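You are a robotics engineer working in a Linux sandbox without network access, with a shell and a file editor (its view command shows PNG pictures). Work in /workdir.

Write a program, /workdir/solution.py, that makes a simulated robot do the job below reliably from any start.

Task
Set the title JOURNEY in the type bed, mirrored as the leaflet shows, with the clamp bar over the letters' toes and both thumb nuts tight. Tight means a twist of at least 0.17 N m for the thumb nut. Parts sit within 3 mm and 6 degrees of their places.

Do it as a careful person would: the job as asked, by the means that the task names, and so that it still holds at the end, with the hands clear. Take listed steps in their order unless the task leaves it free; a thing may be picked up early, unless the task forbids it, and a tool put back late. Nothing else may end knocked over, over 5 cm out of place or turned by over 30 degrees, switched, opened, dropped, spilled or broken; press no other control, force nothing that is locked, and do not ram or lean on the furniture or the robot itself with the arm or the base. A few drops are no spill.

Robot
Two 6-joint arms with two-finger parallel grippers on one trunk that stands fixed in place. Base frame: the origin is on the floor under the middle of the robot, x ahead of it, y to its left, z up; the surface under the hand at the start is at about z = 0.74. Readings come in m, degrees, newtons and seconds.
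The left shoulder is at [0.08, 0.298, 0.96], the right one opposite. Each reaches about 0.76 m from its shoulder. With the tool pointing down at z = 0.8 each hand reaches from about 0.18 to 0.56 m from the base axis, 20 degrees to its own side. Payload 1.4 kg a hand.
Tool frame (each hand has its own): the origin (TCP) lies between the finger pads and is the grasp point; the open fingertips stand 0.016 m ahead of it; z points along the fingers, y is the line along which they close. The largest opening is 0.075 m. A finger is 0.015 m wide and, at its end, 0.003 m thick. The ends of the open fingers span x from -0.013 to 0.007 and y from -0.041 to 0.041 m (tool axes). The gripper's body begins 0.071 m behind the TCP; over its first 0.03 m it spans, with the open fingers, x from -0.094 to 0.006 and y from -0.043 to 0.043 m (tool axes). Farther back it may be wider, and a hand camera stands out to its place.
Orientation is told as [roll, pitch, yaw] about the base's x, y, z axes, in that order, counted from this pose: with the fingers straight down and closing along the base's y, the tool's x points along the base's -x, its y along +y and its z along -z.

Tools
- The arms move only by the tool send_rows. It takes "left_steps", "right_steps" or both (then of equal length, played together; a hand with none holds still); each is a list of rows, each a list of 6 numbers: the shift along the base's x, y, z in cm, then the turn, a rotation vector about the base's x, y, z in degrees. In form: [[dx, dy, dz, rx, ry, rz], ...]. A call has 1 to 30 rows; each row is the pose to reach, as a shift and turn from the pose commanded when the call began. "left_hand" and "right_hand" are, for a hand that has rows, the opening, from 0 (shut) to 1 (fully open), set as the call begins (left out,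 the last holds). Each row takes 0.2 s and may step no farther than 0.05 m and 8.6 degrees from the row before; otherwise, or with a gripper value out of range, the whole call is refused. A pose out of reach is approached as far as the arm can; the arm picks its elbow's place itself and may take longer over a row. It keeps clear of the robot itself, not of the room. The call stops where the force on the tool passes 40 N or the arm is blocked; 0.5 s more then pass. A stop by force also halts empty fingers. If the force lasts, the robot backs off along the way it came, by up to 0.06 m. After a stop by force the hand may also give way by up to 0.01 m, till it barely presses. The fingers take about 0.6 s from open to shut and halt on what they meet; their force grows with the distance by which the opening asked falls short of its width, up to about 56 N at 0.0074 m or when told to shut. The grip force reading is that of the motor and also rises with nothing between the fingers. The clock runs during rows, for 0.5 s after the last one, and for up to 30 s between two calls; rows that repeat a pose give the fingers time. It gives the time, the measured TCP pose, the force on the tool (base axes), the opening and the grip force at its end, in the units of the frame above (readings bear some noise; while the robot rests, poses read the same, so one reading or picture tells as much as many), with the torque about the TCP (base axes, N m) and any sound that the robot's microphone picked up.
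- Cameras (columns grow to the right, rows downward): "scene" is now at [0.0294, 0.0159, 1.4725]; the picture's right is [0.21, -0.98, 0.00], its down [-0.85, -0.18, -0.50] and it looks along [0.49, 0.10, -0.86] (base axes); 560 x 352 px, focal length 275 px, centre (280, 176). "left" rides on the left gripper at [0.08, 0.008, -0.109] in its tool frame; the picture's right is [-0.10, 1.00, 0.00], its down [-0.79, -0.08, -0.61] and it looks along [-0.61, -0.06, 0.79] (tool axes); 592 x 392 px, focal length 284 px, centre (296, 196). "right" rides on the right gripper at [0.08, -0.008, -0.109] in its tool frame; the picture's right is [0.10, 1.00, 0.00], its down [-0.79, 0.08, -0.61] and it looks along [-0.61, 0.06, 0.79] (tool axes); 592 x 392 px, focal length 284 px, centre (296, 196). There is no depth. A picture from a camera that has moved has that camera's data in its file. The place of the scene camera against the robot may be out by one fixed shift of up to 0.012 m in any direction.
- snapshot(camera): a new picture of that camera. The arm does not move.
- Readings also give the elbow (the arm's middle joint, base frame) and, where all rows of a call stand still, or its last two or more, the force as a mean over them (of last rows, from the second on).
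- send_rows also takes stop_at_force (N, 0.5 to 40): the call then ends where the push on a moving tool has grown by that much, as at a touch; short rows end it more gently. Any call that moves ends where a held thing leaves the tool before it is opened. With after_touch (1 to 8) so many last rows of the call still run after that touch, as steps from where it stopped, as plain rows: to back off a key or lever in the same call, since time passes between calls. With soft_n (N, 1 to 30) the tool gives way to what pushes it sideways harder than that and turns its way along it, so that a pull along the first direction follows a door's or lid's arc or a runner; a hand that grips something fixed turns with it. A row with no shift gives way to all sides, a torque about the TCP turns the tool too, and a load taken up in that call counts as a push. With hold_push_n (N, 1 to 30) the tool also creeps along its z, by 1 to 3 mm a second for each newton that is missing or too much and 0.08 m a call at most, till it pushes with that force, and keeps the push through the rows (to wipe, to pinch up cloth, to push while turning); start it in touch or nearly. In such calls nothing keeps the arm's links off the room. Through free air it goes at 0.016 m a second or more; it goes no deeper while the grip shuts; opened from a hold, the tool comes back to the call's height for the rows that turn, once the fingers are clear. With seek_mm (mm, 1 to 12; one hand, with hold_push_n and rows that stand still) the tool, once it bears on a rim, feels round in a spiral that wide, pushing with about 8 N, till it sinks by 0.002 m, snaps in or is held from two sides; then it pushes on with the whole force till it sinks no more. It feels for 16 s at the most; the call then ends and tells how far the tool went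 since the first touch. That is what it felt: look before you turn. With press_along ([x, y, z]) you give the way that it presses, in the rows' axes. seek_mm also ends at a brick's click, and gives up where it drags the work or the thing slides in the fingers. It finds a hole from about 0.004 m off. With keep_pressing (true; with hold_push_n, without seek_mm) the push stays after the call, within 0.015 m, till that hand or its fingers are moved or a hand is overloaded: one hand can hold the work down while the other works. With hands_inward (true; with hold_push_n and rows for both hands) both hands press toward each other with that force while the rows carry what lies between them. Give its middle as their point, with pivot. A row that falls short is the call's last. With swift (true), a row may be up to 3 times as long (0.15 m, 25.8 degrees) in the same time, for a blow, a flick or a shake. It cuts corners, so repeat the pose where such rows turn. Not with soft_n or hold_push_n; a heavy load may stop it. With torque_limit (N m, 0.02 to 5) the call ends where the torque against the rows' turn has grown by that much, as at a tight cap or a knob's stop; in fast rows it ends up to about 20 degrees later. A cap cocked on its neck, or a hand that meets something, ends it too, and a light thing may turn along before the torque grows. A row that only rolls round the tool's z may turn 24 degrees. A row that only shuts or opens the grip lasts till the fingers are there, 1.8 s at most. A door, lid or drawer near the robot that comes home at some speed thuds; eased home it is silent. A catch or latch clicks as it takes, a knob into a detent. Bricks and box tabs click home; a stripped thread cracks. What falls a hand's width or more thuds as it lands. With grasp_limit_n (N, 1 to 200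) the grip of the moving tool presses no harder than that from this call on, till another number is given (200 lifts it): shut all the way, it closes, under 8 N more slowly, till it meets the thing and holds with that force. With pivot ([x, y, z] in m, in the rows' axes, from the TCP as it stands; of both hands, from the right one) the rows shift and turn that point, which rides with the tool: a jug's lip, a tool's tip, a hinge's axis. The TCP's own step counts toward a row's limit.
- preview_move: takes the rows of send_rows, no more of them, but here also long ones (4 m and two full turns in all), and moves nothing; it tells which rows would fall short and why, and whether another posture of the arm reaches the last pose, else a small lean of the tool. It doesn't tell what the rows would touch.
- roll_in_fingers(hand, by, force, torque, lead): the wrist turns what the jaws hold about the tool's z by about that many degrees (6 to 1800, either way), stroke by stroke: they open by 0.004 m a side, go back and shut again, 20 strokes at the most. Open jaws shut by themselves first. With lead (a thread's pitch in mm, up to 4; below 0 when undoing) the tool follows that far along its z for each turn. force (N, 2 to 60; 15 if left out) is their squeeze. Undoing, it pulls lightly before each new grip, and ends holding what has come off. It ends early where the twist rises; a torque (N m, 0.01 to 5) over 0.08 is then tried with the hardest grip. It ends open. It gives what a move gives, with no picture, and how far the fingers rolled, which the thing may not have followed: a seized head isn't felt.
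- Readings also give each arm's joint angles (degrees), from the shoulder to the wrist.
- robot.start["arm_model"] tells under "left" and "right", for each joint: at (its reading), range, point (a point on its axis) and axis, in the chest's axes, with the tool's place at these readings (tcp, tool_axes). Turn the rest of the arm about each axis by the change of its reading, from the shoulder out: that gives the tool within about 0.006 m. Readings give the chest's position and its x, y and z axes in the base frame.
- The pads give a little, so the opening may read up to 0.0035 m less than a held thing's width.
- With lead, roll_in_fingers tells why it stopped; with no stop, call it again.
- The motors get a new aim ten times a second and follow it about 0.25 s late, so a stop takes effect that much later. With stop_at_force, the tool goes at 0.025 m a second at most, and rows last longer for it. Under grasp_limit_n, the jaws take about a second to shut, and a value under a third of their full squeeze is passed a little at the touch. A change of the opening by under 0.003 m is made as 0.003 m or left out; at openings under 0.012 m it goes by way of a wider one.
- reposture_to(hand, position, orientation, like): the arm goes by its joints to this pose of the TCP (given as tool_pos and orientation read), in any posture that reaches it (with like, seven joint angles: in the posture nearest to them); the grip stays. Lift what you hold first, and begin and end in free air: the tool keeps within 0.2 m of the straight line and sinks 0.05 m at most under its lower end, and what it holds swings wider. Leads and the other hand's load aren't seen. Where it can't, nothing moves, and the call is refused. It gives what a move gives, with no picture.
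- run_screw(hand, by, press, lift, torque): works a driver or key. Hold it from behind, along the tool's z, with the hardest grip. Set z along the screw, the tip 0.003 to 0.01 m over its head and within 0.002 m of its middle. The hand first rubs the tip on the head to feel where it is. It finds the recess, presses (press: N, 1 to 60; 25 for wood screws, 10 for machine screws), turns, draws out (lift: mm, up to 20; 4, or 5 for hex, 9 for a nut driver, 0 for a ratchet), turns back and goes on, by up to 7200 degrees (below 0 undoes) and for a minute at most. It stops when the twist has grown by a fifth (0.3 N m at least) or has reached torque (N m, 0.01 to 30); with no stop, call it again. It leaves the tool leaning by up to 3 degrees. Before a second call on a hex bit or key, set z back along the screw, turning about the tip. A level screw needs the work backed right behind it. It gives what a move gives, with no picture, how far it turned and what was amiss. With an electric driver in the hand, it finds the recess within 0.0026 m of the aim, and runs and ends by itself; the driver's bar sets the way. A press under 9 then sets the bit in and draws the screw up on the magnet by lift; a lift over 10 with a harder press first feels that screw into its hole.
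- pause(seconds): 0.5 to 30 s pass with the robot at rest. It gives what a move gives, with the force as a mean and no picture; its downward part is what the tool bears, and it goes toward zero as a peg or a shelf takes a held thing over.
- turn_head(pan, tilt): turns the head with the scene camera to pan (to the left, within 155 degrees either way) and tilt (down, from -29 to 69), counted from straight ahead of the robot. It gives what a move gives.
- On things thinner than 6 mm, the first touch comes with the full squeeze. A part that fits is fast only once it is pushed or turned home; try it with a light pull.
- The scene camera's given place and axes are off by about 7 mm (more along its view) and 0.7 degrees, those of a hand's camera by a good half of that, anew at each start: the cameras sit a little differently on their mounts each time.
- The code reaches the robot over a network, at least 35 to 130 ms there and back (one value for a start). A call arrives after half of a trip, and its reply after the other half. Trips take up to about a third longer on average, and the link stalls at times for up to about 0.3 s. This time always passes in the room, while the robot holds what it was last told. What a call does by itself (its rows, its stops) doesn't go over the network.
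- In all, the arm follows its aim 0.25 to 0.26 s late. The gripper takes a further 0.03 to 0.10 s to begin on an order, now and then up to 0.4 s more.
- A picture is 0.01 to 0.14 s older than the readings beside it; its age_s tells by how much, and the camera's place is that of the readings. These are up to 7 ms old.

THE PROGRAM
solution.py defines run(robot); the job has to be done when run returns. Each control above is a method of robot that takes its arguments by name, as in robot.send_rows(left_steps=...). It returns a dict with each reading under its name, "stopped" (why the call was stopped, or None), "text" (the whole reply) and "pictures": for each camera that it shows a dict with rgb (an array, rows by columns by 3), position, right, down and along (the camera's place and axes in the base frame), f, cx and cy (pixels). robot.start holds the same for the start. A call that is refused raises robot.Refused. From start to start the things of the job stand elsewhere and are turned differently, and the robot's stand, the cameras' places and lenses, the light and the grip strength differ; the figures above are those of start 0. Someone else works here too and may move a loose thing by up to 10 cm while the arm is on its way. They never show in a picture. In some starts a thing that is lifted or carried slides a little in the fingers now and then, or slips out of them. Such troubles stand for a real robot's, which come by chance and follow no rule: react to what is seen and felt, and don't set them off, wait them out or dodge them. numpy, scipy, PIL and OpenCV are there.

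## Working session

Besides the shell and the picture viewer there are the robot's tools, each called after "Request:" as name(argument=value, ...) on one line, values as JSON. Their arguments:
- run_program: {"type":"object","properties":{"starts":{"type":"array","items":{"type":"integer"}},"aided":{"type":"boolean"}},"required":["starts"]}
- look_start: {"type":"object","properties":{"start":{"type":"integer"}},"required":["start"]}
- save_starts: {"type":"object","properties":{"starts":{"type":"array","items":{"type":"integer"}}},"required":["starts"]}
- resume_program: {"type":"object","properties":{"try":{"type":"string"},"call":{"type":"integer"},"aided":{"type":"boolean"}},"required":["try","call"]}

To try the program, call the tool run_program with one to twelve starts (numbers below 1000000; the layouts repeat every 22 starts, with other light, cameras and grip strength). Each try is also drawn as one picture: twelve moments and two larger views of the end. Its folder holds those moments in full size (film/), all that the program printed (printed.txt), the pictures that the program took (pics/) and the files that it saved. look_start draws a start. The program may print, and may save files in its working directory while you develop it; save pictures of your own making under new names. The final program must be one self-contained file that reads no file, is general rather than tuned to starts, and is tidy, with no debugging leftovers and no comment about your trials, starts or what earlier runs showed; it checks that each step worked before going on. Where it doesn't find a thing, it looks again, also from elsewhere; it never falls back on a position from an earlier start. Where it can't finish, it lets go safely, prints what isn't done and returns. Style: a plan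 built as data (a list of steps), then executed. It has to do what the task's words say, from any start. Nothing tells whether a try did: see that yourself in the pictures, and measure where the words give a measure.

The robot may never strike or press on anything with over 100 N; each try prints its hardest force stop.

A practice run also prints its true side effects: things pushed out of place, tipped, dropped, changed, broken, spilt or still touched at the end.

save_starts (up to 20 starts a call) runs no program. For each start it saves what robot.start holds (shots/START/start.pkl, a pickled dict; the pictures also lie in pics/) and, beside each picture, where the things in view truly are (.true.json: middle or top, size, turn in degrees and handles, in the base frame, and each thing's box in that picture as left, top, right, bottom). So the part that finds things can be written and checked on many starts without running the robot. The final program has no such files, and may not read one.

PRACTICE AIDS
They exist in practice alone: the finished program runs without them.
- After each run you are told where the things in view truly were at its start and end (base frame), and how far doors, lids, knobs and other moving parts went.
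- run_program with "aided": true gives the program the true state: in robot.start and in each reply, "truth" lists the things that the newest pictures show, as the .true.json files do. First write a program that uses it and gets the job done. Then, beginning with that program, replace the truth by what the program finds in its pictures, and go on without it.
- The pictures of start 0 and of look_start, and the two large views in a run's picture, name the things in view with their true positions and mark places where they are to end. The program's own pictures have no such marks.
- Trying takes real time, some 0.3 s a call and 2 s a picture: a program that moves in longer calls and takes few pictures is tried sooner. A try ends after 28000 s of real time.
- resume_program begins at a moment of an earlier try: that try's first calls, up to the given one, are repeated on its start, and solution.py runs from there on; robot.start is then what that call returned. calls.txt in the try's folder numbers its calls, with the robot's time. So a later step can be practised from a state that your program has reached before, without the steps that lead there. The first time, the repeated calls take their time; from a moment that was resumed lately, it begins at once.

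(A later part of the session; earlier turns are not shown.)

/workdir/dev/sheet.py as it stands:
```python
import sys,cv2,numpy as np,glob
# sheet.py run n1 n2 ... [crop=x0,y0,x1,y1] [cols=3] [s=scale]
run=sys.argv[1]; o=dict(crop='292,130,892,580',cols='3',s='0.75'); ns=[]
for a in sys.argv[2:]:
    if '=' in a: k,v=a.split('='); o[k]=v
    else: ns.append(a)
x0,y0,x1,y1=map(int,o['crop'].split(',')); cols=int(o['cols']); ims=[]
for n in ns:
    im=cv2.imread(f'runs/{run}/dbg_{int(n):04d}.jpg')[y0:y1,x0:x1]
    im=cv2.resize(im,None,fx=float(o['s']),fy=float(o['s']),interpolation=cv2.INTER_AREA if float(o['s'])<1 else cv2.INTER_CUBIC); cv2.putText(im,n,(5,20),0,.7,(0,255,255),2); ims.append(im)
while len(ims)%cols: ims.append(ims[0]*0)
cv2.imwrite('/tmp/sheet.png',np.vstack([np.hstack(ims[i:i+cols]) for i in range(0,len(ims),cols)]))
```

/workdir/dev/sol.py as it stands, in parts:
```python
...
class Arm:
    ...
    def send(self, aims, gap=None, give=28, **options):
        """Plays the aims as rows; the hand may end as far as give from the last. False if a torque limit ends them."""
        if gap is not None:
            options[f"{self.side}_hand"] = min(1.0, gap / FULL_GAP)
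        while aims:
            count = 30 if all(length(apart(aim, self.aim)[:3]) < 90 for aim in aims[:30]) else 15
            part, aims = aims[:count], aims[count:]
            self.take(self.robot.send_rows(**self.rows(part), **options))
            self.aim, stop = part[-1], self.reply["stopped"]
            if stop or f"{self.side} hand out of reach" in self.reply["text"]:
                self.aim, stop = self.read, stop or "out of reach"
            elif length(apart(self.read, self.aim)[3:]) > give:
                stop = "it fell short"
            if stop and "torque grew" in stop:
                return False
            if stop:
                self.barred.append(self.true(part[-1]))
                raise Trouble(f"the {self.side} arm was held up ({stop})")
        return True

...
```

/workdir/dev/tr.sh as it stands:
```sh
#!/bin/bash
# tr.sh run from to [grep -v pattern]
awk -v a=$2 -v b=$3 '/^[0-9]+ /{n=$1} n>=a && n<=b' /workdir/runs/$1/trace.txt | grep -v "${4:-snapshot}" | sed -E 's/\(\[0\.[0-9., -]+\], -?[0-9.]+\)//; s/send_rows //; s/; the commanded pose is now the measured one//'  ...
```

```bash
cd /workdir && W=170 dev/tr.sh 028_start74 380 412 ; echo ......; W=170 dev/tr.sh 028_start74 452 505
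```

```text
380 4r[-1.27, -2.71, -0.96, 0.41, -0.41, -13.77] [0.4066, -0.0492, 0.8326] [0.2, -0.4, -0.7] 0.0252 
381 2r[0.0, -0.0, -0.61, 0.0, 0.0, 0.0] [0.4072, -0.0505, 0.8278] [0.4, 0.1, 0.6] 0.0252 
382 2r[-0.05, -0.03, -0.21, 0.03, 0.03, -0.2] [0.407, -0.0505, 0.824] [-0.7, 0.2, -0.2] 0.0252 
   # reach miss [-0.1, -0.1, -0.0, 0.5, 0.4, -0.8] lag [0.2, 0.1, -0.2, -1.1, -0.6, -1.4]
   # load N 0.82 change [-0.2, 0.3, 0.0, 1.1, 0.1, -1.6] gap 25.2 z 804.2 [0.416, -0.037, 0.803]
   # bed True 0.75 [425.4, -31.7, 741.5] 33.89 0.07  ('load in bed', [-0.4, -0.4, 0.1, -16.5, 10.9, 51.2])
384 3r[-0.18, -0.13, -1.08, 0.15, 0.57, -0.08] [0.4048, -0.0527, 0.8124] [-0.4, 0.1, 0.4] 0.0252 
   # reach miss [0.1, 0.2, -0.2, -0.4, -0.9, -0.7] lag [0.1, -0.0, 0.0, -0.6, 0.3, -0.6]
   # load N 0.82 change [-0.2, -0.1, -0.1, 0.2, 0.1, -0.3] gap 25.2 z 793.1 [0.413, -0.039, 0.791]
   # bed True 0.74 [425.3, -32.1, 741.4] 33.97 0.07  ('load in bed', [-0.0, 0.2, -0.2, -19.3, 10.9, 40.1])
386 2r[0.01, 0.02, -0.26, 0.1, -0.1, 0.15] [0.4046, -0.0534, 0.8111] [1.1, -2.5, -0.3] 0.0252 
387 2r[0.03, 0.07, -0.17, 0.12, -0.01, 0.22] [0.405, -0.0524, 0.8098] [-0.4, 0.4, 0.5] 0.0252 
   # reach miss [0.0, -0.1, 0.3, 0.1, -0.0, 1.1] lag [0.1, 0.1, -0.1, -0.5, 1.0, -2.2]
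388 6r[-0.0, -0.0, -1.4, 0.0, 0.0, 0.0] [0.4058, -0.0529, 0.7966] [0.1, 0.4, 0.3] 0.0252 
   # held [-0.0, -0.2, 0.3, -18.3, 10.2, 24.4] lag [0.1, 0.2, -0.1, -1.3, 1.4, -3.0]
389 4r[-0.0, -0.0, -0.94, 0.0, 0.0, 0.0] [0.407, -0.0523, 0.7904] [0.0, 0.5, 1.6] 0.0252 
   # held [-0.2, -0.7, 0.2, -16.7, 10.0, 18.2] lag [-0.0, 0.7, -0.1, -2.5, 0.8, -6.2]
390 1r[0.25, -0.08, 0.57, 0.02, -0.72, 0.11] [0.4075, -0.052, 0.7909] [0.8, -0.4, -0.3] 0.0252 
391 9r[-0.5, 0.75, -1.1, 0.0, 0.0, 0.0] [0.4047, -0.0479, 0.7887] [-2.2, 3.2, 3.0] 0.0252 
   # held [-1.1, -1.2, 0.2, -16.0, 14.5, 16.2] lag [0.5, 0.9, 0.0, -2.7, 3.1, -9.8]
392 1r[0.27, -0.31, 1.08, -0.47, -0.91, -0.02] [0.4054, -0.0476, 0.7901] [-0.4, -0.6, -0.3] 0.0252 
393 3r[-0.61, 0.91, 0.0, 0.0, 0.0, 0.0] [0.4043, -0.0457, 0.7907] [1.5, -2.2, 0.6] 0.0252 
   # held [-2.6, -1.4, 0.2, -15.1, 15.9, 17.9] lag [1.1, 1.0, 0.0, -5.7, 6.9, -1.0]
394 5r[1.23, -1.82, -0.0, 0.0, 0.0, 0.0] [0.4099, -0.0557, 0.7908] [-1.7, 1.5, 1.0] 0.0252 
   # held [-0.8, -1.1, 0.2, -15.8, 5.2, 18.4] lag [-0.2, -0.2, -0.0, 0.9, -1.3, -1.1]
   # caught False
395 1r[-0.09, 0.13, 0.06, 0.19, 0.25, 0.01] [0.41, -0.0557, 0.791] [0.2, -0.3, 1.3] 0.0252 
396 9r[-0.5, 0.75, -1.1, 0.0, 0.0, 0.0] [0.4066, -0.0493, 0.7896] [-0.7, 0.3, 2.4] 0.0252 
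   # held [-1.4, -1.4, 0.2, -15.0, 12.2, 17.1] lag [0.3, 0.6, 0.0, -1.7, 1.1, -10.3]
397 1r[0.17, -0.11, 1.13, -0.33, -0.58, -0.02] [0.4071, -0.0484, 0.7901] [-2.3, 2.6, 1.9] 0.0252 
398 3r[-0.61, 0.91, 0.0, 0.0, 0.0, 0.0] [0.4045, -0.0457, 0.7912] [1.8, -1.7, -0.5] 0.0252 
   # held [-2.8, -1.6, -0.1, -14.8, 15.6, 18.4] lag [1.1, 0.9, 0.2, -4.0, 5.5, -0.6]
399 5r[1.23, -1.82, -0.0, 0.0, 0.0, 0.0] [0.4114, -0.0566, 0.791] [-2.0, 1.4, 0.6] 0.0252 
   # held [-1.1, -1.3, 0.1, -14.9, 3.5, 18.5] lag [-0.2, -0.2, 0.1, 1.3, -1.8, -0.4]
   # caught False
400 1r[-0.13, 0.18, -0.01, 0.2, 0.25, -0.09] [0.4123, -0.0556, 0.791] [0.2, -0.9, 0.2] 0.0252 
401 9r[-0.5, 0.75, -1.1, 0.0, 0.0, 0.0] [0.4068, -0.0496, 0.7899] [-1.0, 1.2, 3.2] 0.0252 
   # held [-1.5, -1.5, 0.1, -15.0, 11.7, 17.3] lag [0.2, 0.4, 0.0, -0.4, 0.5, -10.4]
402 1r[0.04, -0.05, 1.14, -0.22, -0.39, -0.01] [0.4077, -0.0488, 0.7912] [-0.3, 0.5, 0.5] 0.0252 
403 3r[-0.61, 0.91, 0.0, 0.0, 0.0, 0.0] [0.4047, -0.0461, 0.7905] [0.5, -1.8, -1.4] 0.0252 
   # held [-2.5, -1.7, -0.1, -14.8, 15.3, 17.7] lag [0.7, 0.7, 0.1, -4.0, 5.6, 0.4]
404 5r[1.23, -1.82, -0.0, 0.0, 0.0, 0.0] [0.4125, -0.0585, 0.7919] [-1.2, 0.7, -0.1] 0.0252 
   # held [-1.4, -1.3, -0.1, -15.0, 1.1, 19.4] lag [0.0, -0.2, 0.2, 0.4, -0.2, -1.0]
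   # caught False
   # PRINT Trying to set the N: the N doesn't go down into the bed.
405 pause seconds=0.5 [0.2199, -0.5304, 0.9497] [-0.9, 0.5, 0.1] 0.075 
406 1r[-0.04, 0.02, 0.11, -0.03, 0.22, -0.2] [0.4132, -0.0597, 0.793] [0.6, -0.6, -1.0] 0.0252 
407 4r[0.06, -0.11, 3.78, -0.08, -0.05, -0.0] [0.4131, -0.0587, 0.8246] [0.4, -0.1, 0.0] 0.0252 
408 17r[-8.59, 21.47, -0.06, 0.31, 1.97, 14.95] [0.3272, 0.1554, 0.8282] [1.4, -2.0, -0.3] 0.0252 
409 4r[0.01, -0.01, -3.63, 0.0, 0.0, 0.0] [0.3286, 0.1549, 0.7941] [0.5, 0.4, -0.2] 0.0252 
410 5r[-0.12, 0.0, -2.09, 0.23, -0.06, 0.22] [0.3276, 0.1538, 0.7732] [-0.1, -0.3, -0.5] 0.0252 
   # reach miss [0.0, -0.1, 0.1, 0.3, -1.1, 0.0] lag [0.2, 0.1, 0.1, -1.4, 1.2, -1.3]
411 3r[0.0, 0.0, 0.0, 0.0, 0.0, 0.0] left_hand=0.483 [0.3273, 0.1549, 0.7722] [0.4, 0.4, 0.8] 0.0364 
412 5r[0.16, 0.05, 4.56, -0.29, -0.16, -0.05] [0.3266, 0.156, 0.816] [0.1, 0.3, 0.0] 0.0364 
......
   # bed True 0.74 [425.5, -29.4, 740.0] 34.28 0.13  
   # part J [0.2, 0.9, 0.7, 0.7, -0.0, 0.9] 0.79
   # part O [0.3, -0.3, 0.8, 0.5, -0.6, 1.6] 0.75
   # part U [0.3, -0.0, 0.6, -0.1, -1.1, 1.9] 0.8
   # part R [-1.2, -0.4, -0.3, 0.2, -0.4, -0.8] 0.81
   # part Y [0.6, -0.6, -0.4, -0.6, 0.1, 1.4] 0.79
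   # part E [0.1, 1.6, 0.2, -1.8, 0.6, -0.1] 0.74
   # part N [-0.1, -1.4, -1.1, -1.0, 0.4, -1.8] 0.85
   # STEP 12 lay the clamp bar
   # plan bar [527.5, -258.7, 754.7] w 15.6 tilt 10 grip [0.0, 1.7, 28.8] [-0.0, -0.2, -1.0] drop None
453 15r[10.12, -21.03, 2.25, 8.29, -2.03, -87.19] right_hand=0.355 [0.5144, -0.2151, 0.8392] [-5.5, -1.0, -0.8] 0.0269 
454 5r[1.18, -5.05, -2.56, 2.6, -0.87, -19.96] right_hand=0.355 [0.5257, -0.2632, 0.8162] [-4.8, 0.2, -0.3] 0.0269 
455 2r[0.0, 0.0, -0.15, 0.0, -0.0, -0.0] [0.5261, -0.2639, 0.8162] [-0.5, -0.3, 0.4] 0.0269 
   # look bar:0.70@[530, -260, 755]/1
457 6r[0.64, 0.01, -2.64, -0.51, 0.71, -1.7] [0.5316, -0.2632, 0.7888] [-0.7, -0.4, -0.5] 0.0269 
   # reach miss [0.4, -0.0, -0.1, -0.9, 0.6, -1.1] lag [-0.1, 0.1, -0.2, 0.4, -0.6, -2.5]
458 5r[0.42, -0.02, -2.08, -0.35, 0.03, 0.1] [0.5364, -0.2634, 0.7716] [-2.0, 0.6, 1.6] 0.0269 
459 2r[-0.04, -0.0, -0.25, -0.06, 0.13, 0.04] [0.5379, -0.2625, 0.7718] [2.5, 0.1, -0.8] 0.0269 
460 2r[-0.14, -0.06, -0.26, -0.12, 0.41, -0.03] [0.5385, -0.2632, 0.7711] [-0.1, 0.7, 3.6] 0.0269 
461 2r[-0.19, -0.01, -0.21, -0.1, 0.34, 0.04] [0.5385, -0.2636, 0.7709] [-0.3, 0.3, 4.0] 0.0269 
462 2r[-0.19, 0.01, -0.2, -0.07, 0.2, 0.04] [0.5384, -0.2634, 0.7709] [0.6, 0.5, 5.4] 0.0269 
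   # reach miss [0.2, -0.6, -0.1, 2.5, 0.0, 2.8] lag [-0.6, 1.7, -0.1, -7.7, -1.3, -14.6]
463 3r[0.0, 0.0, 0.0, 0.0, 0.0, 0.0] grasp_limit_n=25 right_hand=0.0 [0.5394, -0.2623, 0.7704] [0.3, 0.7, 3.9] 0.0157 
464 4r[0.0, 0.0, 3.6, 0.0, 0.0, 0.0] [0.527, -0.2646, 0.7832] [0.4, -0.2, -1.0] 0.0151 
   # load bar 0.85 change [-0.0, 11.5, 0.5, 4.5, -0.0, -3.1] gap 15.1 z 772.5 [0.522, -0.265, 0.772]
466 16r[-9.13, 22.43, 3.17, -3.93, -10.71, -66.25] [0.4392, -0.0414, 0.8231] [0.7, 0.3, -0.4] 0.0154 
467 2r[0.0, 0.0, -0.42, 0.0, 0.0, 0.0] [0.4394, -0.041, 0.8193] [1.3, 0.4, -1.5] 0.0154 
   # reach miss [0.3, 0.7, 0.3, -0.1, -0.6, -0.6] lag [-0.3, -0.7, -0.3, 0.1, 0.6, 0.5]
   # load bar 0.34 change [0.0, 0.0, 0.0, 0.0, 0.0, 0.0] gap 15.4 z 807.9 [0.442, -0.045, 0.805]
   # PRINT Trying to lay the clamp bar: the bar doesn't sit in the fingers as it should.
469 pause seconds=0.5 [0.4393, -0.041, 0.8191] [-0.8, -0.3, -1.4] 0.0154 
470 1r[0.04, -0.08, -0.08, 0.28, 0.02, -0.1] [0.2205, 0.5288, 0.9489] [-0.1, 1.6, 0.9] 0.0364 
471 pause seconds=0.5 [0.4393, -0.041, 0.819] [0.0, -0.9, -1.5] 0.0154 
472 1r[-0.02, -0.06, -0.08, 0.27, 0.77, 0.28] [0.4384, -0.0421, 0.8165] [-1.2, -1.2, -1.8] 0.0154 
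473 2r[-0.09, -0.11, 0.66, -0.14, 0.36, -0.03] [0.4375, -0.0436, 0.8207] [2.4, 1.9, -2.2] 0.0154 
474 18r[-17.31, -17.04, -0.05, -0.38, -0.91, -15.18] [0.2683, -0.2103, 0.8246] [-0.2, 0.7, -1.5] 0.0154 
475 4r[0.01, 0.0, -3.64, 0.0, 0.0, 0.0] [0.2644, -0.2127, 0.7887] [0.7, -0.3, -0.8] 0.0154 
476 5r[0.1, 0.02, -1.97, -0.04, -0.07, -0.08] [0.2659, -0.2123, 0.7689] [-0.2, 0.5, 0.4] 0.0154 
   # reach miss [0.0, 0.1, 0.1, 0.5, 0.2, -0.1] lag [-0.1, -0.1, -0.2, 0.4, 0.0, 0.2]
477 3r[0.0, 0.0, 0.0, 0.0, 0.0, 0.0] right_hand=0.352 [0.2662, -0.2122, 0.769] [-0.3, 0.0, 0.6] 0.0263 
478 5r[-0.6, 1.6, 4.22, 0.11, 0.28, 0.02] [0.259, -0.1976, 0.8101] [0.8, -1.2, 0.2] 0.0263 
   # STEP 3 have the bed in order
479 15r[5.17, 7.24, 3.43, -1.19, 22.42, 85.47] [0.3127, -0.1247, 0.8454] [-1.4, -2.4, 0.1] 0.0263 
480 15r[9.84, 11.8, -2.77, 3.29, 9.66, 99.82] [0.4109, -0.0071, 0.8186] [0.3, 2.2, -1.0] 0.0263 
481 2r[0.16, 0.39, -0.09, 0.22, 0.07, 2.28] [0.4128, -0.0024, 0.8181] [2.0, 2.9, -0.2] 0.0263 
   # bed True 0.74 [425.8, -29.0, 740.6] 34.43 0.14  
   # part J [0.5, 0.4, 0.4, 0.7, -0.0, 0.6] 0.81
   # part O [0.9, -0.8, -0.1, 0.3, -0.8, 1.7] 0.74
   # part U [0.9, 1.1, 0.3, -0.2, -1.2, 2.1] 0.82
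   # part R [-0.2, 0.2, 0.9, 0.1, -0.4, -0.5] 0.84
   # part Y [0.3, -0.3, -0.0, -0.5, 0.1, 1.6] 0.8
   # part E [0.2, 1.3, -0.4, -1.8, 0.4, 0.3] 0.77
   # part N [-0.7, -1.7, -1.0, -1.1, 0.5, -1.7] 0.84
   # STEP 11 check the row
483 15r[-1.99, -3.21, 0.17, -0.06, 2.72, -89.96] [0.3913, -0.0343, 0.8171] [-1.0, -1.8, 0.4] 0.0263 
484 15r[4.89, 0.84, 0.12, 0.3, 2.71, -89.96] [0.4394, -0.0256, 0.8185] [-0.7, 0.4, 0.3] 0.0263 
   # bed True 0.78 [427.0, -31.0, 740.1] 33.95 0.57  
   # part J [0.1, 0.5, 0.5, 0.9, 0.0, 0.7] 0.83
   # part O [-0.5, -0.7, 1.1, 0.7, 0.0, 1.0] 0.79
   # part U [1.5, -0.8, -0.1, -0.0, -0.3, 1.6] 0.79
   # part R [-1.4, 2.2, 0.8, 0.0, -1.3, -0.9] 0.83
   # part Y [-1.0, -0.4, 0.3, -1.2, 0.4, 0.5] 0.8
   # part E [-1.4, -0.1, -0.0, -2.2, 0.1, -0.1] 0.78
   # part N [-2.0, -0.1, -0.3, -1.3, -1.3, -1.8] 0.91
   # STEP 12 lay the clamp bar
   # plan bar [260.0, -216.0, 756.5] w 15.6 tilt 10 grip [0.4, 1.7, 28.8] [-0.0, -0.2, -1.0] drop None
486 15r[-12.58, -9.69, 2.16, -4.8, 1.71, 87.08] right_hand=0.355 [0.316, -0.1232, 0.841] [1.7, 1.3, -0.2] 0.0263 
487 12r[-5.0, -7.87, -2.85, -4.22, 6.49, 66.82] right_hand=0.355 [0.2644, -0.201, 0.812] [0.6, 0.3, -0.1] 0.0263 
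   # look bar:0.95@[260, -218, 753]/11
489 6r[0.51, -1.28, -2.42, 10.26, 3.17, -3.39] [0.2716, -0.2138, 0.7891] [-0.8, 0.4, -0.1] 0.0263 
490 2r[-0.15, -0.0, -0.09, -0.13, 0.26, -0.31] [0.271, -0.2135, 0.7888] [-0.1, 0.4, 0.5] 0.0263 
491 2r[-0.1, -0.02, -0.07, -0.06, 0.19, -0.03] [0.2692, -0.2137, 0.7879] [0.4, 0.4, 0.6] 0.0263 
   # reach miss [0.1, 0.0, 0.1, -0.3, 0.1, 0.1] lag [0.0, 0.2, -0.1, -1.5, -0.6, -0.8]
492 5r[-0.1, -0.01, -2.24, -0.08, -0.02, -0.06] [0.2685, -0.2138, 0.7657] [-0.1, 0.0, 0.1] 0.0263 
   # reach miss [0.1, -0.1, 0.1, 0.2, -0.0, 0.1] lag [-0.1, 0.3, -0.1, -1.8, -0.6, -1.0]
493 3r[0.0, 0.0, 0.0, 0.0, 0.0, 0.0] grasp_limit_n=25 right_hand=0.0 [0.2677, -0.2139, 0.765] [0.1, 0.1, 0.6] 0.0157 
494 4r[0.0, 0.0, 3.6, 0.0, 0.0, 0.0] [0.2658, -0.2153, 0.7978] [0.4, -0.2, -2.4] 0.0154 
   # load bar 0.86 change [0.5, 8.4, 1.3, -2.4, -0.0, -1.6] gap 15.4 z 786.3 [0.268, -0.218, 0.788]
496 15r[6.99, 10.02, 5.08, -2.59, 2.62, -90.54] [0.3359, -0.1128, 0.8495] [1.0, 0.7, -1.7] 0.0151 
497 12r[10.41, 7.44, -2.51, -0.01, 3.11, -69.63] [0.44, -0.0397, 0.8259] [0.7, 0.4, -2.1] 0.0151 
498 2r[0.0, 0.0, -0.42, -0.0, 0.0, 0.0] [0.4419, -0.0391, 0.825] [-0.5, 0.4, -0.3] 0.0151 
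499 2r[-0.08, -0.04, -0.19, -0.12, 0.31, -0.15] [0.4424, -0.0384, 0.8234] [-0.2, -0.2, -1.0] 0.0151 
500 2r[-0.11, -0.09, -0.08, -0.22, 0.19, -0.08] [0.4416, -0.0384, 0.8219] [1.1, 0.5, 0.5] 0.0151 
   # reach miss [0.4, -0.2, 0.1, 0.8, 1.4, -0.4] lag [-0.7, 0.7, -0.3, -2.7, -2.7, -2.4]
   # load bar 0.27 change [0.0, 0.0, 0.0, 0.0, 0.0, 0.0] gap 15.1 z 808.0 [0.444, -0.044, 0.804]
   # PRINT Trying to lay the clamp bar: the bar doesn't sit in the fingers as it should.
502 pause seconds=0.5 [0.4416, -0.0384, 0.8218] [1.0, 0.7, 0.7] 0.0151 
503 1r[-0.03, -0.07, -0.02, 0.0, 0.0, 0.0] [0.2201, 0.5277, 0.9486] [0.4, 0.6, 0.3] 0.0364 
504 pause seconds=0.5 [0.4415, -0.0384, 0.8218] [0.7, 1.0, 1.3] 0.0151 
505 1r[0.26, 0.27, 0.23, 0.75, -0.74, 0.34] [0.4423, -0.0372, 0.8214] [0.1, 0.0, -0.8] 0.0151 
```

```bash
cd /workdir && python3 dev/sheet.py 028_start74 465 468 495 501 cols=2 && W=170 dev/tr.sh 028_start74 505 547 | grep '#'
```

```text
   # reach miss [-0.1, 0.3, 0.0, -0.9, -0.2, 1.1] lag [-0.1, -1.2, -0.1, 3.7, -0.3, -4.6]
   # STEP 3 have the bed in order
   # bed True 0.77 [425.8, -28.8, 740.0] 34.24 0.54  
   # part J [0.2, 1.0, 0.4, 0.8, -0.1, 0.5] 0.84
   # part O [-0.9, 0.5, 0.5, 0.3, 0.3, 1.7] 0.81
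   # part U [-0.0, -0.0, -0.6, -0.3, 0.3, 2.4] 0.75
   # part R [-2.0, -0.9, 0.1, -0.2, -1.6, -1.7] 0.87
   # part Y [-1.2, -0.3, 0.5, -1.2, 0.6, 0.7] 0.85
   # part E [-1.5, -0.2, 0.2, -2.1, 0.3, 0.1] 0.84
   # part N [-1.3, -0.8, 0.0, -1.4, -1.3, -1.8] 0.86
   # STEP 11 check the row
   # bed True 0.74 [425.3, -29.5, 740.0] 34.23 0.11  
   # part J [0.2, 0.5, 0.0, 0.4, -0.2, 1.1] 0.82
   # part O [0.4, -0.2, 0.6, 0.4, -0.4, 1.2] 0.72
   # part U [0.3, 0.1, 0.5, -0.1, -0.9, 1.4] 0.8
   # part R [0.2, -0.7, 0.4, -0.0, -0.4, -0.5] 0.82
   # part Y [0.6, -0.2, 0.2, -0.7, 0.0, 1.3] 0.79
   # part E [0.4, 1.0, 0.2, -1.8, 0.3, 0.3] 0.76
   # part N [-0.5, -0.8, -0.8, -1.1, 0.3, -1.7] 0.83
   # STEP 12 lay the clamp bar
   # plan bar [260.0, -216.0, 756.5] w 15.6 tilt 10 grip [0.0, 1.7, 28.8] [-0.0, -0.2, -1.0] drop None
   # look bar:0.91@[256, -217, 755]/1
   # reach miss [0.0, -0.2, -0.1, 0.4, -1.1, 0.1] lag [0.1, 0.3, 0.1, -1.1, -0.4, -0.8]
   # reach miss [-0.0, -0.0, 0.1, -0.2, -0.7, -0.1] lag [0.1, 0.3, 0.1, -1.3, 0.9, -1.4]
   # load bar 0.77 change [0.1, -0.2, -0.2, -0.9, 0.1, -1.0] gap 15.4 z 787.1 [0.266, -0.218, 0.788]
   # reach miss [0.1, 0.1, 0.1, 0.4, 1.3, -1.5] lag [-0.3, -0.7, 0.3, 1.3, -1.5, 4.0]
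   # load bar 0.9 change [0.1, 0.3, -0.2, 0.1, -0.1, -0.2] gap 15.4 z 807.1 [0.443, -0.043, 0.807]
   # bed True 0.82 [426.1, -29.9, 740.3] 34.29 0.06  ('load in bed', [-0.1, -0.1, 0.2, 0.5, -12.7, 52.3])
   # reach miss [-0.0, -0.2, 0.2, -0.8, -0.1, 1.2] lag [-0.3, -0.5, 0.1, 2.1, -1.4, 2.8]
   # load bar 0.9 change [0.0, -0.1, 0.0, 0.0, 0.0, 0.0] gap 15.4 z 800.0 [0.442, -0.044, 0.8]
   # bed True 0.82 [426.5, -31.0, 740.0] 34.13 0.11  ('load in bed', [-0.1, -0.2, 0.4, -0.4, -12.8, 45.5])
   # reach miss [0.0, 0.1, 0.2, -0.3, -0.3, 0.8] lag [-0.3, -0.6, -0.2, 2.4, -1.1, 2.0]
   # held [-0.0, 0.1, 0.1, -0.4, -14.8, 26.1] lag [-0.2, -0.5, -0.1, 2.1, -0.7, 2.7]
   # held [0.5, 0.1, 0.1, -0.3, -14.4, 17.5] lag [-0.4, -0.3, 0.0, -0.0, -0.2, -1.4]
   # bed True 0.68 [425.6, -30.3, 740.1] 34.2 0.05  
   # part bar [0.5, -0.1, 0.0, 0.1, -1.0, 0.3] 0.74
   # STEP 13 check the row under the bar
   # bed True 0.64 [425.7, -29.7, 740.3] 34.1 0.04  
   # part J [1.5, 1.3, 0.6, 0.5, -0.0, 0.8] 0.81
   # part O [1.7, -0.5, 1.1, 0.5, -0.0, 0.4] 0.77
   # part U [0.8, 0.2, 1.3, -0.2, -0.7, 1.0] 0.83
   # part R [2.2, -0.7, 0.6, -0.1, 0.1, -1.2] 0.81
   # part Y [1.4, 0.4, 0.5, -0.9, 0.2, 0.7] 0.78
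   # part E [2.1, 2.1, -0.3, -1.9, 0.3, 0.2] 0.77
   # part N [-0.5, -0.5, 0.4, 0.1, -1.8, 4.2] 0.81
   # part bar [0.4, -0.1, 0.0, 0.1, -0.9, 0.0] 0.76
   # bed True 0.8 [427.1, -31.2, 740.4] 33.95 0.55  
   # part N [-0.7, -0.4, -0.1, -1.2, -1.3, -2.1] 0.89
   # STEP 14 put on the first nut
   # PRINT Trying to put on the first nut: the right hand can't get at the nut.
```

View /tmp/sheet.png

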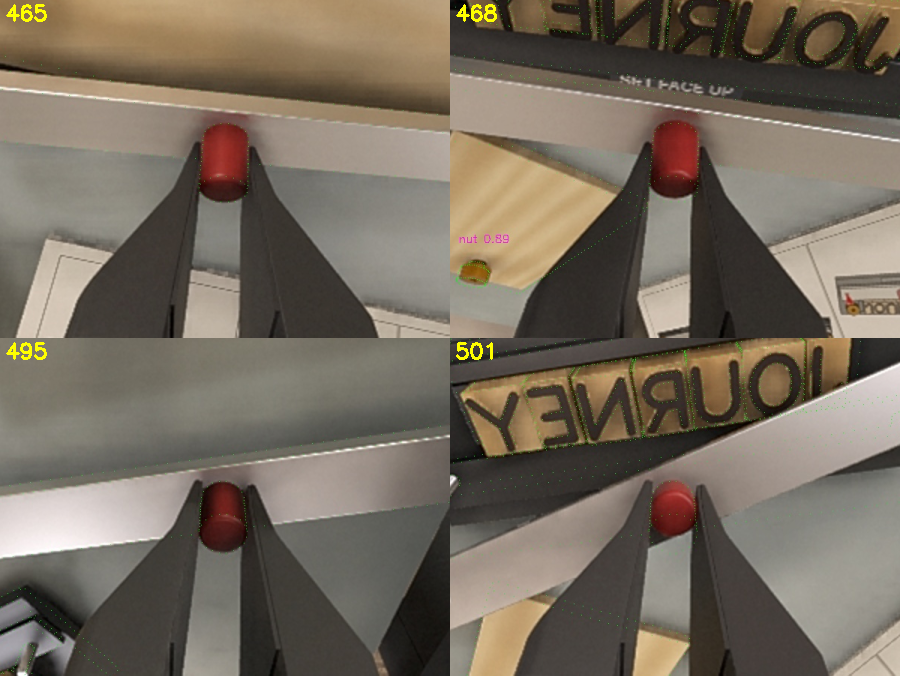

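```bash
cd /workdir && python3 - <<'E'
import cv2
a=cv2.imread('runs/028_start74/dbg_0465.jpg');b=cv2.imread('runs/028_start74/dbg_0468.jpg')
import numpy as np
cv2.imwrite('/tmp/sheet.png',np.vstack([a[100:520],b[100:520]]))
E
```

```text
(no output)
```

View /tmp/sheet.png

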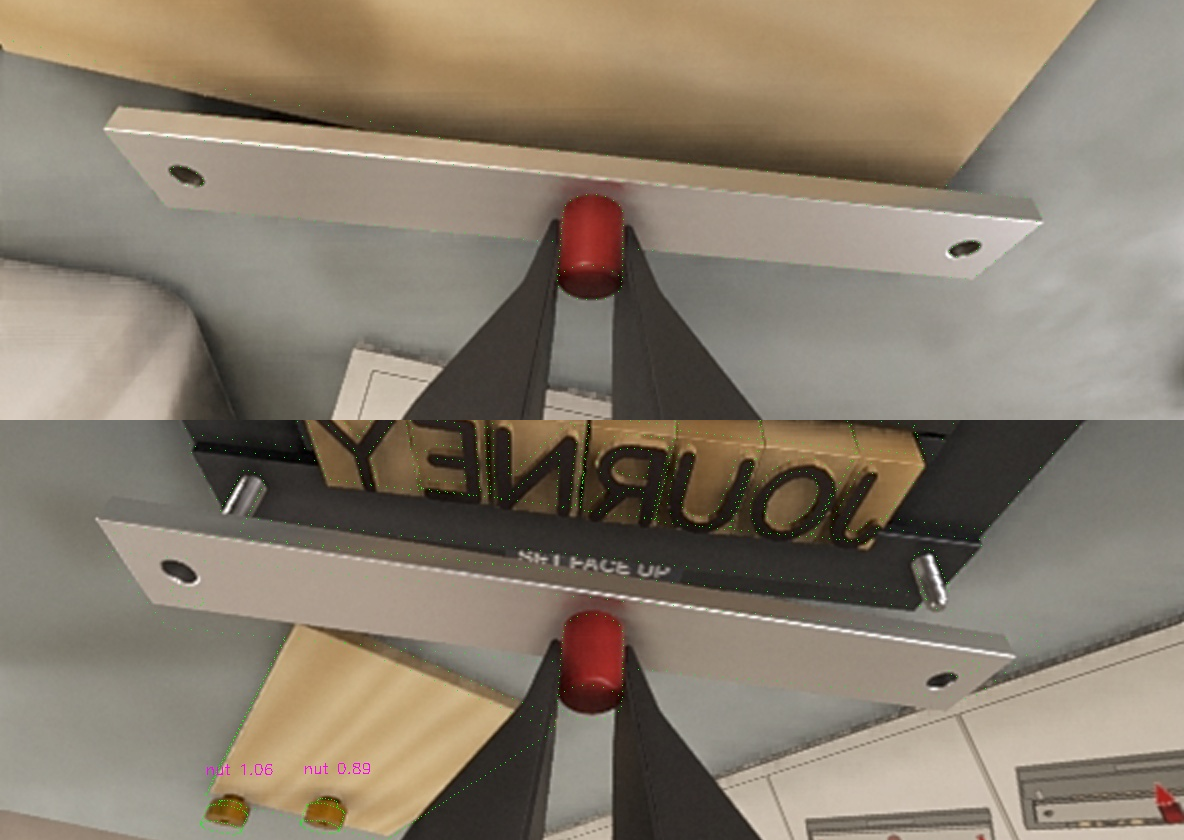

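```bash
cd /workdir && W=190 dev/tr.sh 028_start73 262 305 | grep -v "^[0-9]* [0-9]*r\[" ; ls runs/028_start73/dbg_02[6-9]*
```

```text
   # reach miss [-0.0, -0.1, 0.1, -0.3, -0.3, -0.5] lag [0.0, -0.2, -0.2, 0.9, -0.6, 2.6]
   # reach miss [-0.0, 0.0, -0.2, 0.0, 0.5, -0.8] lag [0.1, 0.3, 0.1, -0.5, -2.4, -2.6]
   # load letter 18 wide 0.82 change [-0.2, -5.9, 0.4, 1.6, 0.2, -1.0] gap 31.1 z 781.5 [0.538, 0.081, 0.78]
   # reach miss [0.8, 0.3, -0.4, -0.6, 1.2, 3.6] lag [-2.3, -1.6, 0.5, 3.8, -4.1, -16.8]
   # plan letter 18 wide [308.0, 168.0, 749.0] w 26.0 tilt 40 grip [-12.2, 0.0, 24.4] [0.8, -0.0, -0.6] drop [312.1, 167.8, 742.2]
   # look 18:0.68@[307, 168, 749]/90
   # reach miss [-0.3, 0.1, -0.3, -0.8, 0.9, -1.1] lag [0.3, 0.1, 0.1, -0.7, -2.4, 0.0]
   # reach miss [0.3, 0.1, 0.3, -0.1, -0.8, -0.4] lag [0.1, -0.1, -0.1, -0.9, -0.7, -0.0]
   # load letter 18 wide 0.82 change [0.0, 0.6, -0.0, 4.0, -0.2, -7.2] gap 25.2 z 786.9 [0.308, 0.163, 0.784]
   # PRINT Trying to set the R: the left arm was held up (it fell short).
298 pause seconds=0.5 [0.2194, -0.5291, 0.9512] [0.1, -0.1, -0.8] 0.0188 
   # PRINT Withdrawing: the left arm was held up (it fell short).
305 pause seconds=0.5 [0.2194, -0.5291, 0.9512] [-0.3, -0.4, 0.3] 0.0188 
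runs/028_start73/dbg_0260.jpg
runs/028_start73/dbg_0269.jpg
runs/028_start73/dbg_0283.jpg
runs/028_start73/dbg_0290.jpg
```

```bash
cd /workdir && python3 dev/sheet.py 028_start73 260 269 283 290 cols=2 && W=190 dev/tr.sh 028_start73 276 298
```

```text
276 2r[0.09, -0.07, -0.31, -0.44, -0.4, 0.08] [0.3032, 0.1472, 0.7595] [-1.1, -1.0, 4.4] 0.0311 
277 2r[0.08, -0.09, -0.3, -0.58, -0.46, 0.04] [0.3033, 0.1473, 0.7593] [-1.9, -2.7, 4.6] 0.0311 
278 2r[0.07, -0.1, -0.29, -0.65, -0.29, 0.22] [0.3037, 0.1472, 0.7588] [0.7, -2.2, 6.4] 0.0311 
   # reach miss [0.8, 0.3, -0.4, -0.6, 1.2, 3.6] lag [-2.3, -1.6, 0.5, 3.8, -4.1, -16.8]
279 3r[0.0, 0.0, 0.0, 0.0, 0.0, 0.0] left_hand=0.561 [0.3058, 0.1451, 0.7543] [-1.1, -1.6, 5.1] 0.042 
280 5r[-0.25, -2.42, 4.89, 1.26, 0.87, -0.43] [0.3047, 0.1214, 0.7897] [-0.6, 1.3, -0.6] 0.042 
   # plan letter 18 wide [308.0, 168.0, 749.0] w 26.0 tilt 40 grip [-12.2, 0.0, 24.4] [0.8, -0.0, -0.6] drop [312.1, 167.8, 742.2]
281 17r[0.38, 8.3, 2.59, -75.44, -0.7, -1.86] left_hand=0.493 [0.308, 0.2022, 0.8163] [0.5, -0.5, -0.8] 0.037 
282 3r[0.0, -0.0, -1.84, 0.0, 0.0, -0.0] [0.3106, 0.2012, 0.8] [0.0, -0.8, -0.2] 0.037 
   # look 18:0.68@[307, 168, 749]/90
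284 5r[-0.37, -1.46, -1.87, -0.52, 0.4, -0.01] [0.3063, 0.1896, 0.7806] [0.3, 0.3, 0.3] 0.037 
285 2r[0.04, -0.21, 0.05, 0.19, -0.09, -0.1] [0.3061, 0.1876, 0.7802] [0.1, 0.1, -0.3] 0.037 
   # reach miss [-0.3, 0.1, -0.3, -0.8, 0.9, -1.1] lag [0.3, 0.1, 0.1, -0.7, -2.4, 0.0]
286 5r[0.02, -1.55, -1.55, 0.23, -0.02, 0.17] [0.3068, 0.1709, 0.7654] [0.2, 0.4, 0.4] 0.037 
287 2r[-0.03, 0.09, -0.05, 0.09, -0.06, 0.17] [0.3062, 0.1713, 0.7642] [0.7, 0.1, 0.2] 0.037 
   # reach miss [0.3, 0.1, 0.3, -0.1, -0.8, -0.4] lag [0.1, -0.1, -0.1, -0.9, -0.7, -0.0]
288 3r[0.0, 0.0, 0.0, 0.0, 0.0, 0.0] grasp_limit_n=25 left_hand=0.0 [0.3059, 0.1716, 0.7642] [-0.4, -0.8, 0.6] 0.0252 
289 4r[0.0, 0.0, 3.6, 0.0, 0.0, 0.0] [0.3034, 0.1711, 0.7992] [1.2, 0.3, -2.1] 0.0252 
   # load letter 18 wide 0.82 change [0.0, 0.6, -0.0, 4.0, -0.2, -7.2] gap 25.2 z 786.9 [0.308, 0.163, 0.784]
291 15r[-1.24, 0.35, 3.71, 16.28, 59.37, 61.09] [0.2925, 0.1743, 0.8381] [-2.0, 0.2, 0.7] 0.0252 
292 11r[2.71, -1.08, -1.82, 21.17, 36.07, 41.73] [0.3186, 0.1625, 0.8202] [0.2, -0.6, 0.3] 0.0252 
293 4r[-0.0, 0.0, -3.8, -0.0, -0.0, -0.0] [0.3204, 0.1624, 0.7828] [-0.6, -0.3, 0.6] 0.0252 
294 5r[-0.05, 0.1, -2.13, 0.22, 0.27, 0.21] [0.3203, 0.1631, 0.7696] [-0.3, -0.2, 3.5] 0.0252 
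295 3r[-0.04, 0.03, -0.81, 0.25, -0.55, -0.58] [0.3202, 0.1624, 0.769] [1.2, 1.5, 5.9] 0.0252 
296 3r[-0.03, 0.1, -0.75, 0.66, -0.84, -0.73] [0.3207, 0.1626, 0.768] [1.7, 2.2, 8.0] 0.0252 
297 3r[-0.08, 0.08, -0.65, 0.7, -0.66, -0.75] [0.3206, 0.1624, 0.7673] [3.2, 2.5, 10.5] 0.0252 
   # PRINT Trying to set the R: the left arm was held up (it fell short).
298 pause seconds=0.5 [0.2194, -0.5291, 0.9512] [0.1, -0.1, -0.8] 0.0188 
```

View /tmp/sheet.png

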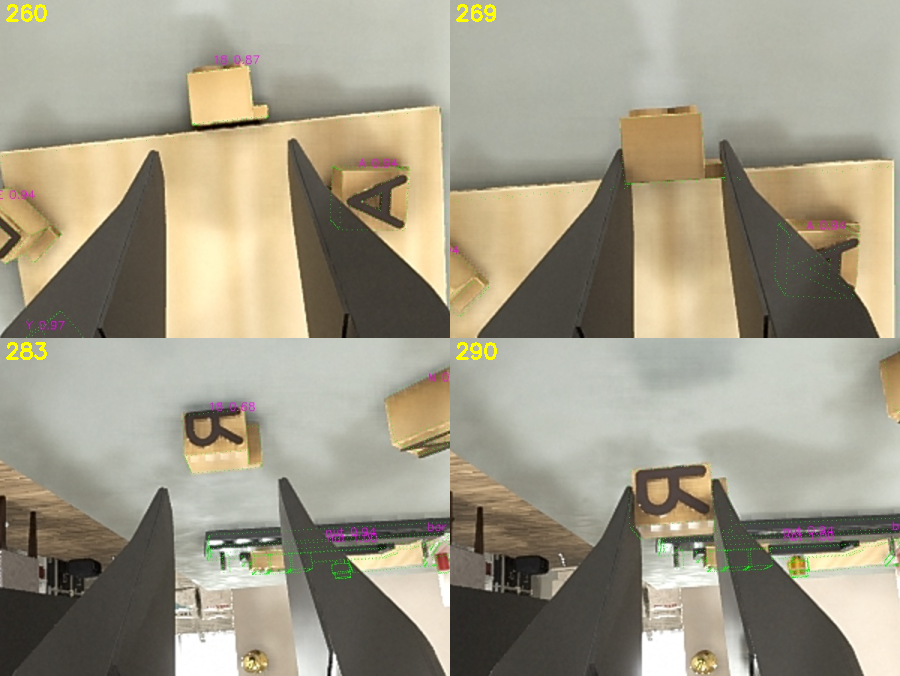

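```bash
cd /workdir && n=$(grep -n "STEP 2" runs/028_start74/trace.txt | head -1 | cut -d: -f1); m=$(grep -n "STEP 3" runs/028_start74/trace.txt | head -1 | cut -d: -f1); sed -n "${n},${m}p" runs/028_start74/trace.txt | grep -v snapshot | sed -E 's/send_rows //' | cut -c1-170 | head -60; for s in 67 71 72 73 75; do echo $s; awk '/STEP 2/{f=1} /STEP 3/{f=0} f' runs/028_start$s/trace.txt | grep "# bed" | cut -c1-110; done
```

```text
   # STEP 2 draw the bed within reach
66 15r[0.75, -10.37, -2.24, -24.5, -4.19, 84.39] left_hand=0.25 [0.4562, 0.0266, 0.8326] [-3.7, 3.0, -0.3] 0.0185 
67 4r[0.67, -1.66, -1.42, -3.0, 1.28, 13.19] left_hand=0.25 [0.4624, 0.0107, 0.8196] [-0.9, 0.7, 0.2] 0.0185 
   # bed True 0.65 [468.7, -2.5, 738.6] 22.21 0.16 ([0.475, -0.008, 0.758], 22.0) 
69 6r[0.17, 0.14, -2.71, 0.04, 0.44, -0.29] [0.4636, 0.0119, 0.7912] [-5.3, 2.9, 0.0] 0.0185 
   # reach miss [0.1, -0.2, 0.3, -0.5, -0.2, -1.4] lag [0.0, 0.5, -0.2, 0.4, 0.9, -1.3]
70 5r[0.05, 0.02, -2.07, -0.08, 0.18, -0.3] [0.4648, 0.0121, 0.7728] [0.5, -0.3, 2.1] 0.0185 
71 2r[-0.05, -0.0, -0.16, -0.03, 0.06, 0.14] [0.4646, 0.0128, 0.7697] [-4.3, 2.5, 1.7] 0.0185 
72 2r[-0.03, -0.05, 0.05, -0.09, 0.03, 0.07] [0.4646, 0.0124, 0.77] [-0.7, 0.3, 0.1] 0.0185 
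   # reach miss [0.0, -0.1, -0.2, 0.5, 0.4, -0.5] lag [-0.1, 0.7, 0.2, -0.9, -0.0, -1.9]
73 3r[0.0, 0.0, 0.0, 0.0, 0.0, 0.0] grasp_limit_n=200 left_hand=0.0 [0.4642, 0.0131, 0.77] [-2.7, 1.3, 0.1] 0.0078 
74 4r[-1.36, -0.85, 0.16, 0.0, 0.0, 0.0] [0.4616, 0.01, 0.7708] [4.1, 0.0, 0.5] 0.0078 
75 4r[-1.41, -0.76, 0.1, 0.27, 1.05, 0.03] [0.4598, 0.0088, 0.7713] [6.3, 2.4, 1.4] 0.0078 
76 4r[-1.41, -0.76, 0.06, -0.23, 1.89, -0.05] [0.4586, 0.0077, 0.7715] [7.5, 4.4, 0.5] 0.0078 
77 4r[-1.43, -0.74, 0.04, -0.65, 2.5, -0.14] [0.4544, 0.0045, 0.7716] [5.5, 7.0, -0.6] 0.0078 
78 4r[-1.45, -0.71, 0.03, -0.91, 2.22, -1.12] [0.453, 0.0026, 0.7718] [8.9, 7.3, 0.5] 0.0078 
79 4r[-1.48, -0.65, 0.02, -0.76, 2.28, -1.27] [0.4481, -0.0015, 0.7719] [9.5, 6.9, 1.4] 0.0078 
80 6r[6.97, 3.07, -0.22, 3.32, -12.73, 4.71] [0.4529, 0.0031, 0.7716] [1.3, -0.5, 0.1] 0.0078 
81 3r[0.0, 0.0, 0.0, 0.0, 0.0, 0.0] left_hand=0.251 [0.4516, 0.0026, 0.7717] [0.3, 0.5, -0.5] 0.0188 
82 5r[0.15, 0.29, 4.68, 0.33, -0.28, 0.42] [0.4501, 0.0028, 0.8138] [4.2, -2.9, -0.6] 0.0188 
83 17r[-2.61, -0.31, 7.59, 5.74, -14.92, -83.39] [0.4242, -0.0002, 0.889] [1.5, -0.6, 1.1] 0.0188 
   # bed True 0.76 [460.2, -9.9, 740.2] 25.29 0.03 ([0.468, -0.013, 0.758], 25.0) 
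85 17r[3.02, 0.56, -7.54, -5.31, 17.95, 83.94] left_hand=0.25 [0.4536, 0.0034, 0.8189] [-0.5, 0.2, -0.2] 0.0188 
   # bed True 0.66 [458.2, -8.1, 741.6] 25.42 0.11 ([0.468, -0.013, 0.758], 25.0) 
87 5r[-0.17, 0.23, -2.33, 0.17, 0.51, 0.23] [0.4524, 0.0055, 0.7962] [-0.3, -0.6, 0.9] 0.0188 
   # reach miss [0.2, 0.2, -0.2, 0.6, -0.2, 0.7] lag [-0.0, 0.2, 0.3, -0.5, 0.8, -2.2]
88 5r[-0.05, 0.01, -2.26, -0.26, -0.23, 0.2] [0.452, 0.0054, 0.7733] [-1.0, 0.7, 0.7] 0.0188 
   # reach miss [0.2, -0.0, 0.1, 0.1, -0.2, -0.3] lag [-0.2, 0.2, 0.2, -0.6, 1.0, -1.9]
89 3r[0.0, 0.0, 0.0, 0.0, 0.0, 0.0] grasp_limit_n=200 left_hand=0.0 [0.4519, 0.005, 0.7715] [2.1, -0.3, 0.4] 0.0078 
90 4r[-1.43, -0.72, 0.16, 0.0, 0.0, 0.0] [0.4489, 0.0025, 0.7721] [4.0, -0.5, 0.0] 0.0078 
91 4r[-1.46, -0.65, 0.11, 0.08, 1.36, 0.2] [0.4474, 0.0012, 0.7722] [5.6, 1.2, -0.9] 0.0078 
92 4r[-1.48, -0.62, 0.1, -0.38, 2.55, 0.05] [0.446, -0.0001, 0.7726] [6.5, 2.8, -0.7] 0.0078 
93 4r[-1.5, -0.58, 0.07, -0.52, 2.67, -0.11] [0.4421, -0.0023, 0.7725] [7.2, 5.5, -0.2] 0.0078 
94 4r[-1.51, -0.56, 0.08, -0.74, 2.31, -1.1] [0.4379, -0.0049, 0.7728] [8.9, 5.5, -0.9] 0.0078 
95 4r[-1.52, -0.53, 0.06, -0.51, 2.15, -1.73] [0.4275, -0.0103, 0.7725] [8.3, 5.5, 0.0] 0.0078 
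96 4r[-1.53, -0.52, 0.08, -0.52, 1.08, -2.0] [0.4199, -0.0148, 0.7729] [12.9, 3.2, -0.4] 0.0078 
97 6r[7.28, 2.05, -0.71, 2.79, -13.59, 6.42] [0.4249, -0.0102, 0.7719] [-2.0, 1.5, 0.2] 0.0078 
98 3r[0.0, 0.0, 0.0, 0.0, 0.0, 0.0] left_hand=0.251 [0.424, -0.0127, 0.7718] [-0.4, 0.7, 0.7] 0.0188 
99 5r[0.24, 0.13, 4.6, 0.35, -0.71, 0.7] [0.4231, -0.0125, 0.8137] [4.1, -2.2, -0.9] 0.0188 
100 17r[-2.44, 0.24, 7.58, 5.6, -15.99, -86.69] [0.3981, -0.0089, 0.8898] [1.2, -1.3, 0.6] 0.0188 
   # bed True 0.75 [439.7, -20.1, 740.6] 28.95 0.07 ([0.447, -0.024, 0.758], 28.0) 
102 17r[7.05, 2.45, -7.49, -5.04, 18.13, 87.57] left_hand=0.25 [0.4685, 0.0129, 0.8188] [-1.3, 1.0, 1.0] 0.0188 
   # bed True 0.68 [437.4, -18.4, 741.2] 28.73 0.06 ([0.447, -0.024, 0.758], 28.0) 
104 5r[-0.2, 0.2, -2.35, -0.01, 0.44, -0.06] [0.4655, 0.0151, 0.7958] [-2.5, 1.5, 0.8] 0.0188 
   # reach miss [0.1, 0.2, 0.1, -1.0, 0.1, 0.6] lag [-0.1, 0.2, 0.1, 0.9, 0.3, -1.6]
105 5r[0.11, -0.02, -2.26, -0.13, -0.19, -0.08] [0.4675, 0.0145, 0.7734] [-0.7, -0.1, 0.3] 0.0188 
   # reach miss [0.1, 0.2, 0.1, 0.9, -0.4, 0.2] lag [-0.3, 0.0, -0.0, 0.0, 0.6, -1.8]
106 3r[0.0, 0.0, 0.0, 0.0, 0.0, 0.0] grasp_limit_n=200 left_hand=0.0 [0.4678, 0.0143, 0.7734] [1.1, -0.7, -0.2] 0.0078 
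107 4r[-1.33, -0.89, 0.16, 0.0, 0.0, 0.0] [0.4654, 0.0116, 0.7744] [3.4, -0.4, -0.3] 0.0078 
108 4r[-1.37, -0.83, 0.08, -0.02, 1.07, 0.19] [0.4637, 0.0108, 0.7741] [4.8, 1.4, 0.6] 0.0078 
109 4r[-1.36, -0.85, 0.1, -0.37, 2.07, 0.04] [0.4625, 0.0093, 0.7747] [7.8, 4.3, 0.7] 0.0078 
110 4r[-1.39, -0.81, 0.06, -0.99, 2.55, -0.06] [0.4608, 0.0079, 0.7743] [7.9, 5.6, 0.9] 0.0078 
111 4r[-1.4, -0.79, 0.09, -1.11, 2.58, -0.3] [0.4541, 0.0043, 0.7742] [7.5, 6.9, 0.8] 0.0078 
112 4r[-1.36, -0.84, 0.1, -1.22, 1.7, -1.78] [0.4514, 0.0022, 0.7742] [7.4, 9.7, 0.1] 0.0078 
113 6r[6.59, 3.7, -0.53, 5.19, -11.95, 4.14] [0.4561, 0.007, 0.7736] [-0.5, 1.5, 0.2] 0.0078 
114 3r[0.0, 0.0, 0.0, 0.0, 0.0, 0.0] left_hand=0.251 [0.4548, 0.0058, 0.773] [1.2, 0.6, -0.4] 0.0188 
115 5r[0.14, 0.21, 4.58, 0.34, -0.6, 0.3] [0.4518, 0.0055, 0.8147] [0.3, 0.2, -1.7] 0.0188 
116 15r[-5.77, -1.6, 6.95, 4.67, -13.55, -83.66] [0.3954, -0.0115, 0.8856] [2.9, -1.8, 0.8] 0.0188 
117 3r[-0.25, -0.16, 0.51, 0.53, -1.7, -6.29] [0.3931, -0.0132, 0.8896] [1.3, -0.5, -0.1] 0.0188 
   # bed True 0.77 [432.2, -26.2, 740.7] 31.88 0.06 ([0.44, -0.029, 0.758], 31.0) 
67
   # bed True 0.76 [442.8, -91.6, 738.9] 169.37 0.21 ([0.429, -0.084, 0.758], 170.0) 
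   # bed True 0.78 [371.8, -121.5, 738.9] 168.0 0.2 ([0.359, -0.115, 0.758], 169.0) 
71
   # bed True 0.57 [478.6, -16.4, 739.9] 101.86 0.07 ([0.477, -0.013, 0.758], 103.0) 
   # bed True 0.69 [347.0, -47.5, 738.7] 101.38 0.08 ([0.344, -0.043, 0.758], 103.0) 
72
   # bed True 0.87 [384.2, 33.0, 740.5] -84.32 0.15 ([0.396, 0.027, 0.758], -85.0) 
   # bed True 0.85 [318.7, 9.5, 740.7] -83.94 0.37 ([0.329, 0.005, 0.758], -85.0) 
73
   # bed True 0.8 [541.2, 18.0, 740.2] 172.57 0.21 ([0.54, 0.009, 0.758], 172.0) 
   # bed True 0.83 [393.6, -67.1, 738.8] 172.27 0.19 ([0.393, -0.073, 0.758], 172.0) 
   # bed True 0.79 [394.5, -67.1, 738.2] 172.08 0.08 ([0.393, -0.073, 0.758], 172.0) 
   # bed True 0.84 [386.8, -94.1, 738.6] 172.01 0.22 ([0.386, -0.1, 0.758], 171.0) 
75
   # bed True 0.7 [480.4, -64.9, 741.1] 142.81 0.22 ([0.478, -0.069, 0.758], 142.0) 
   # bed True 0.72 [379.4, -70.9, 741.7] 142.25 0.09 ([0.378, -0.072, 0.758], 141.0) 
```

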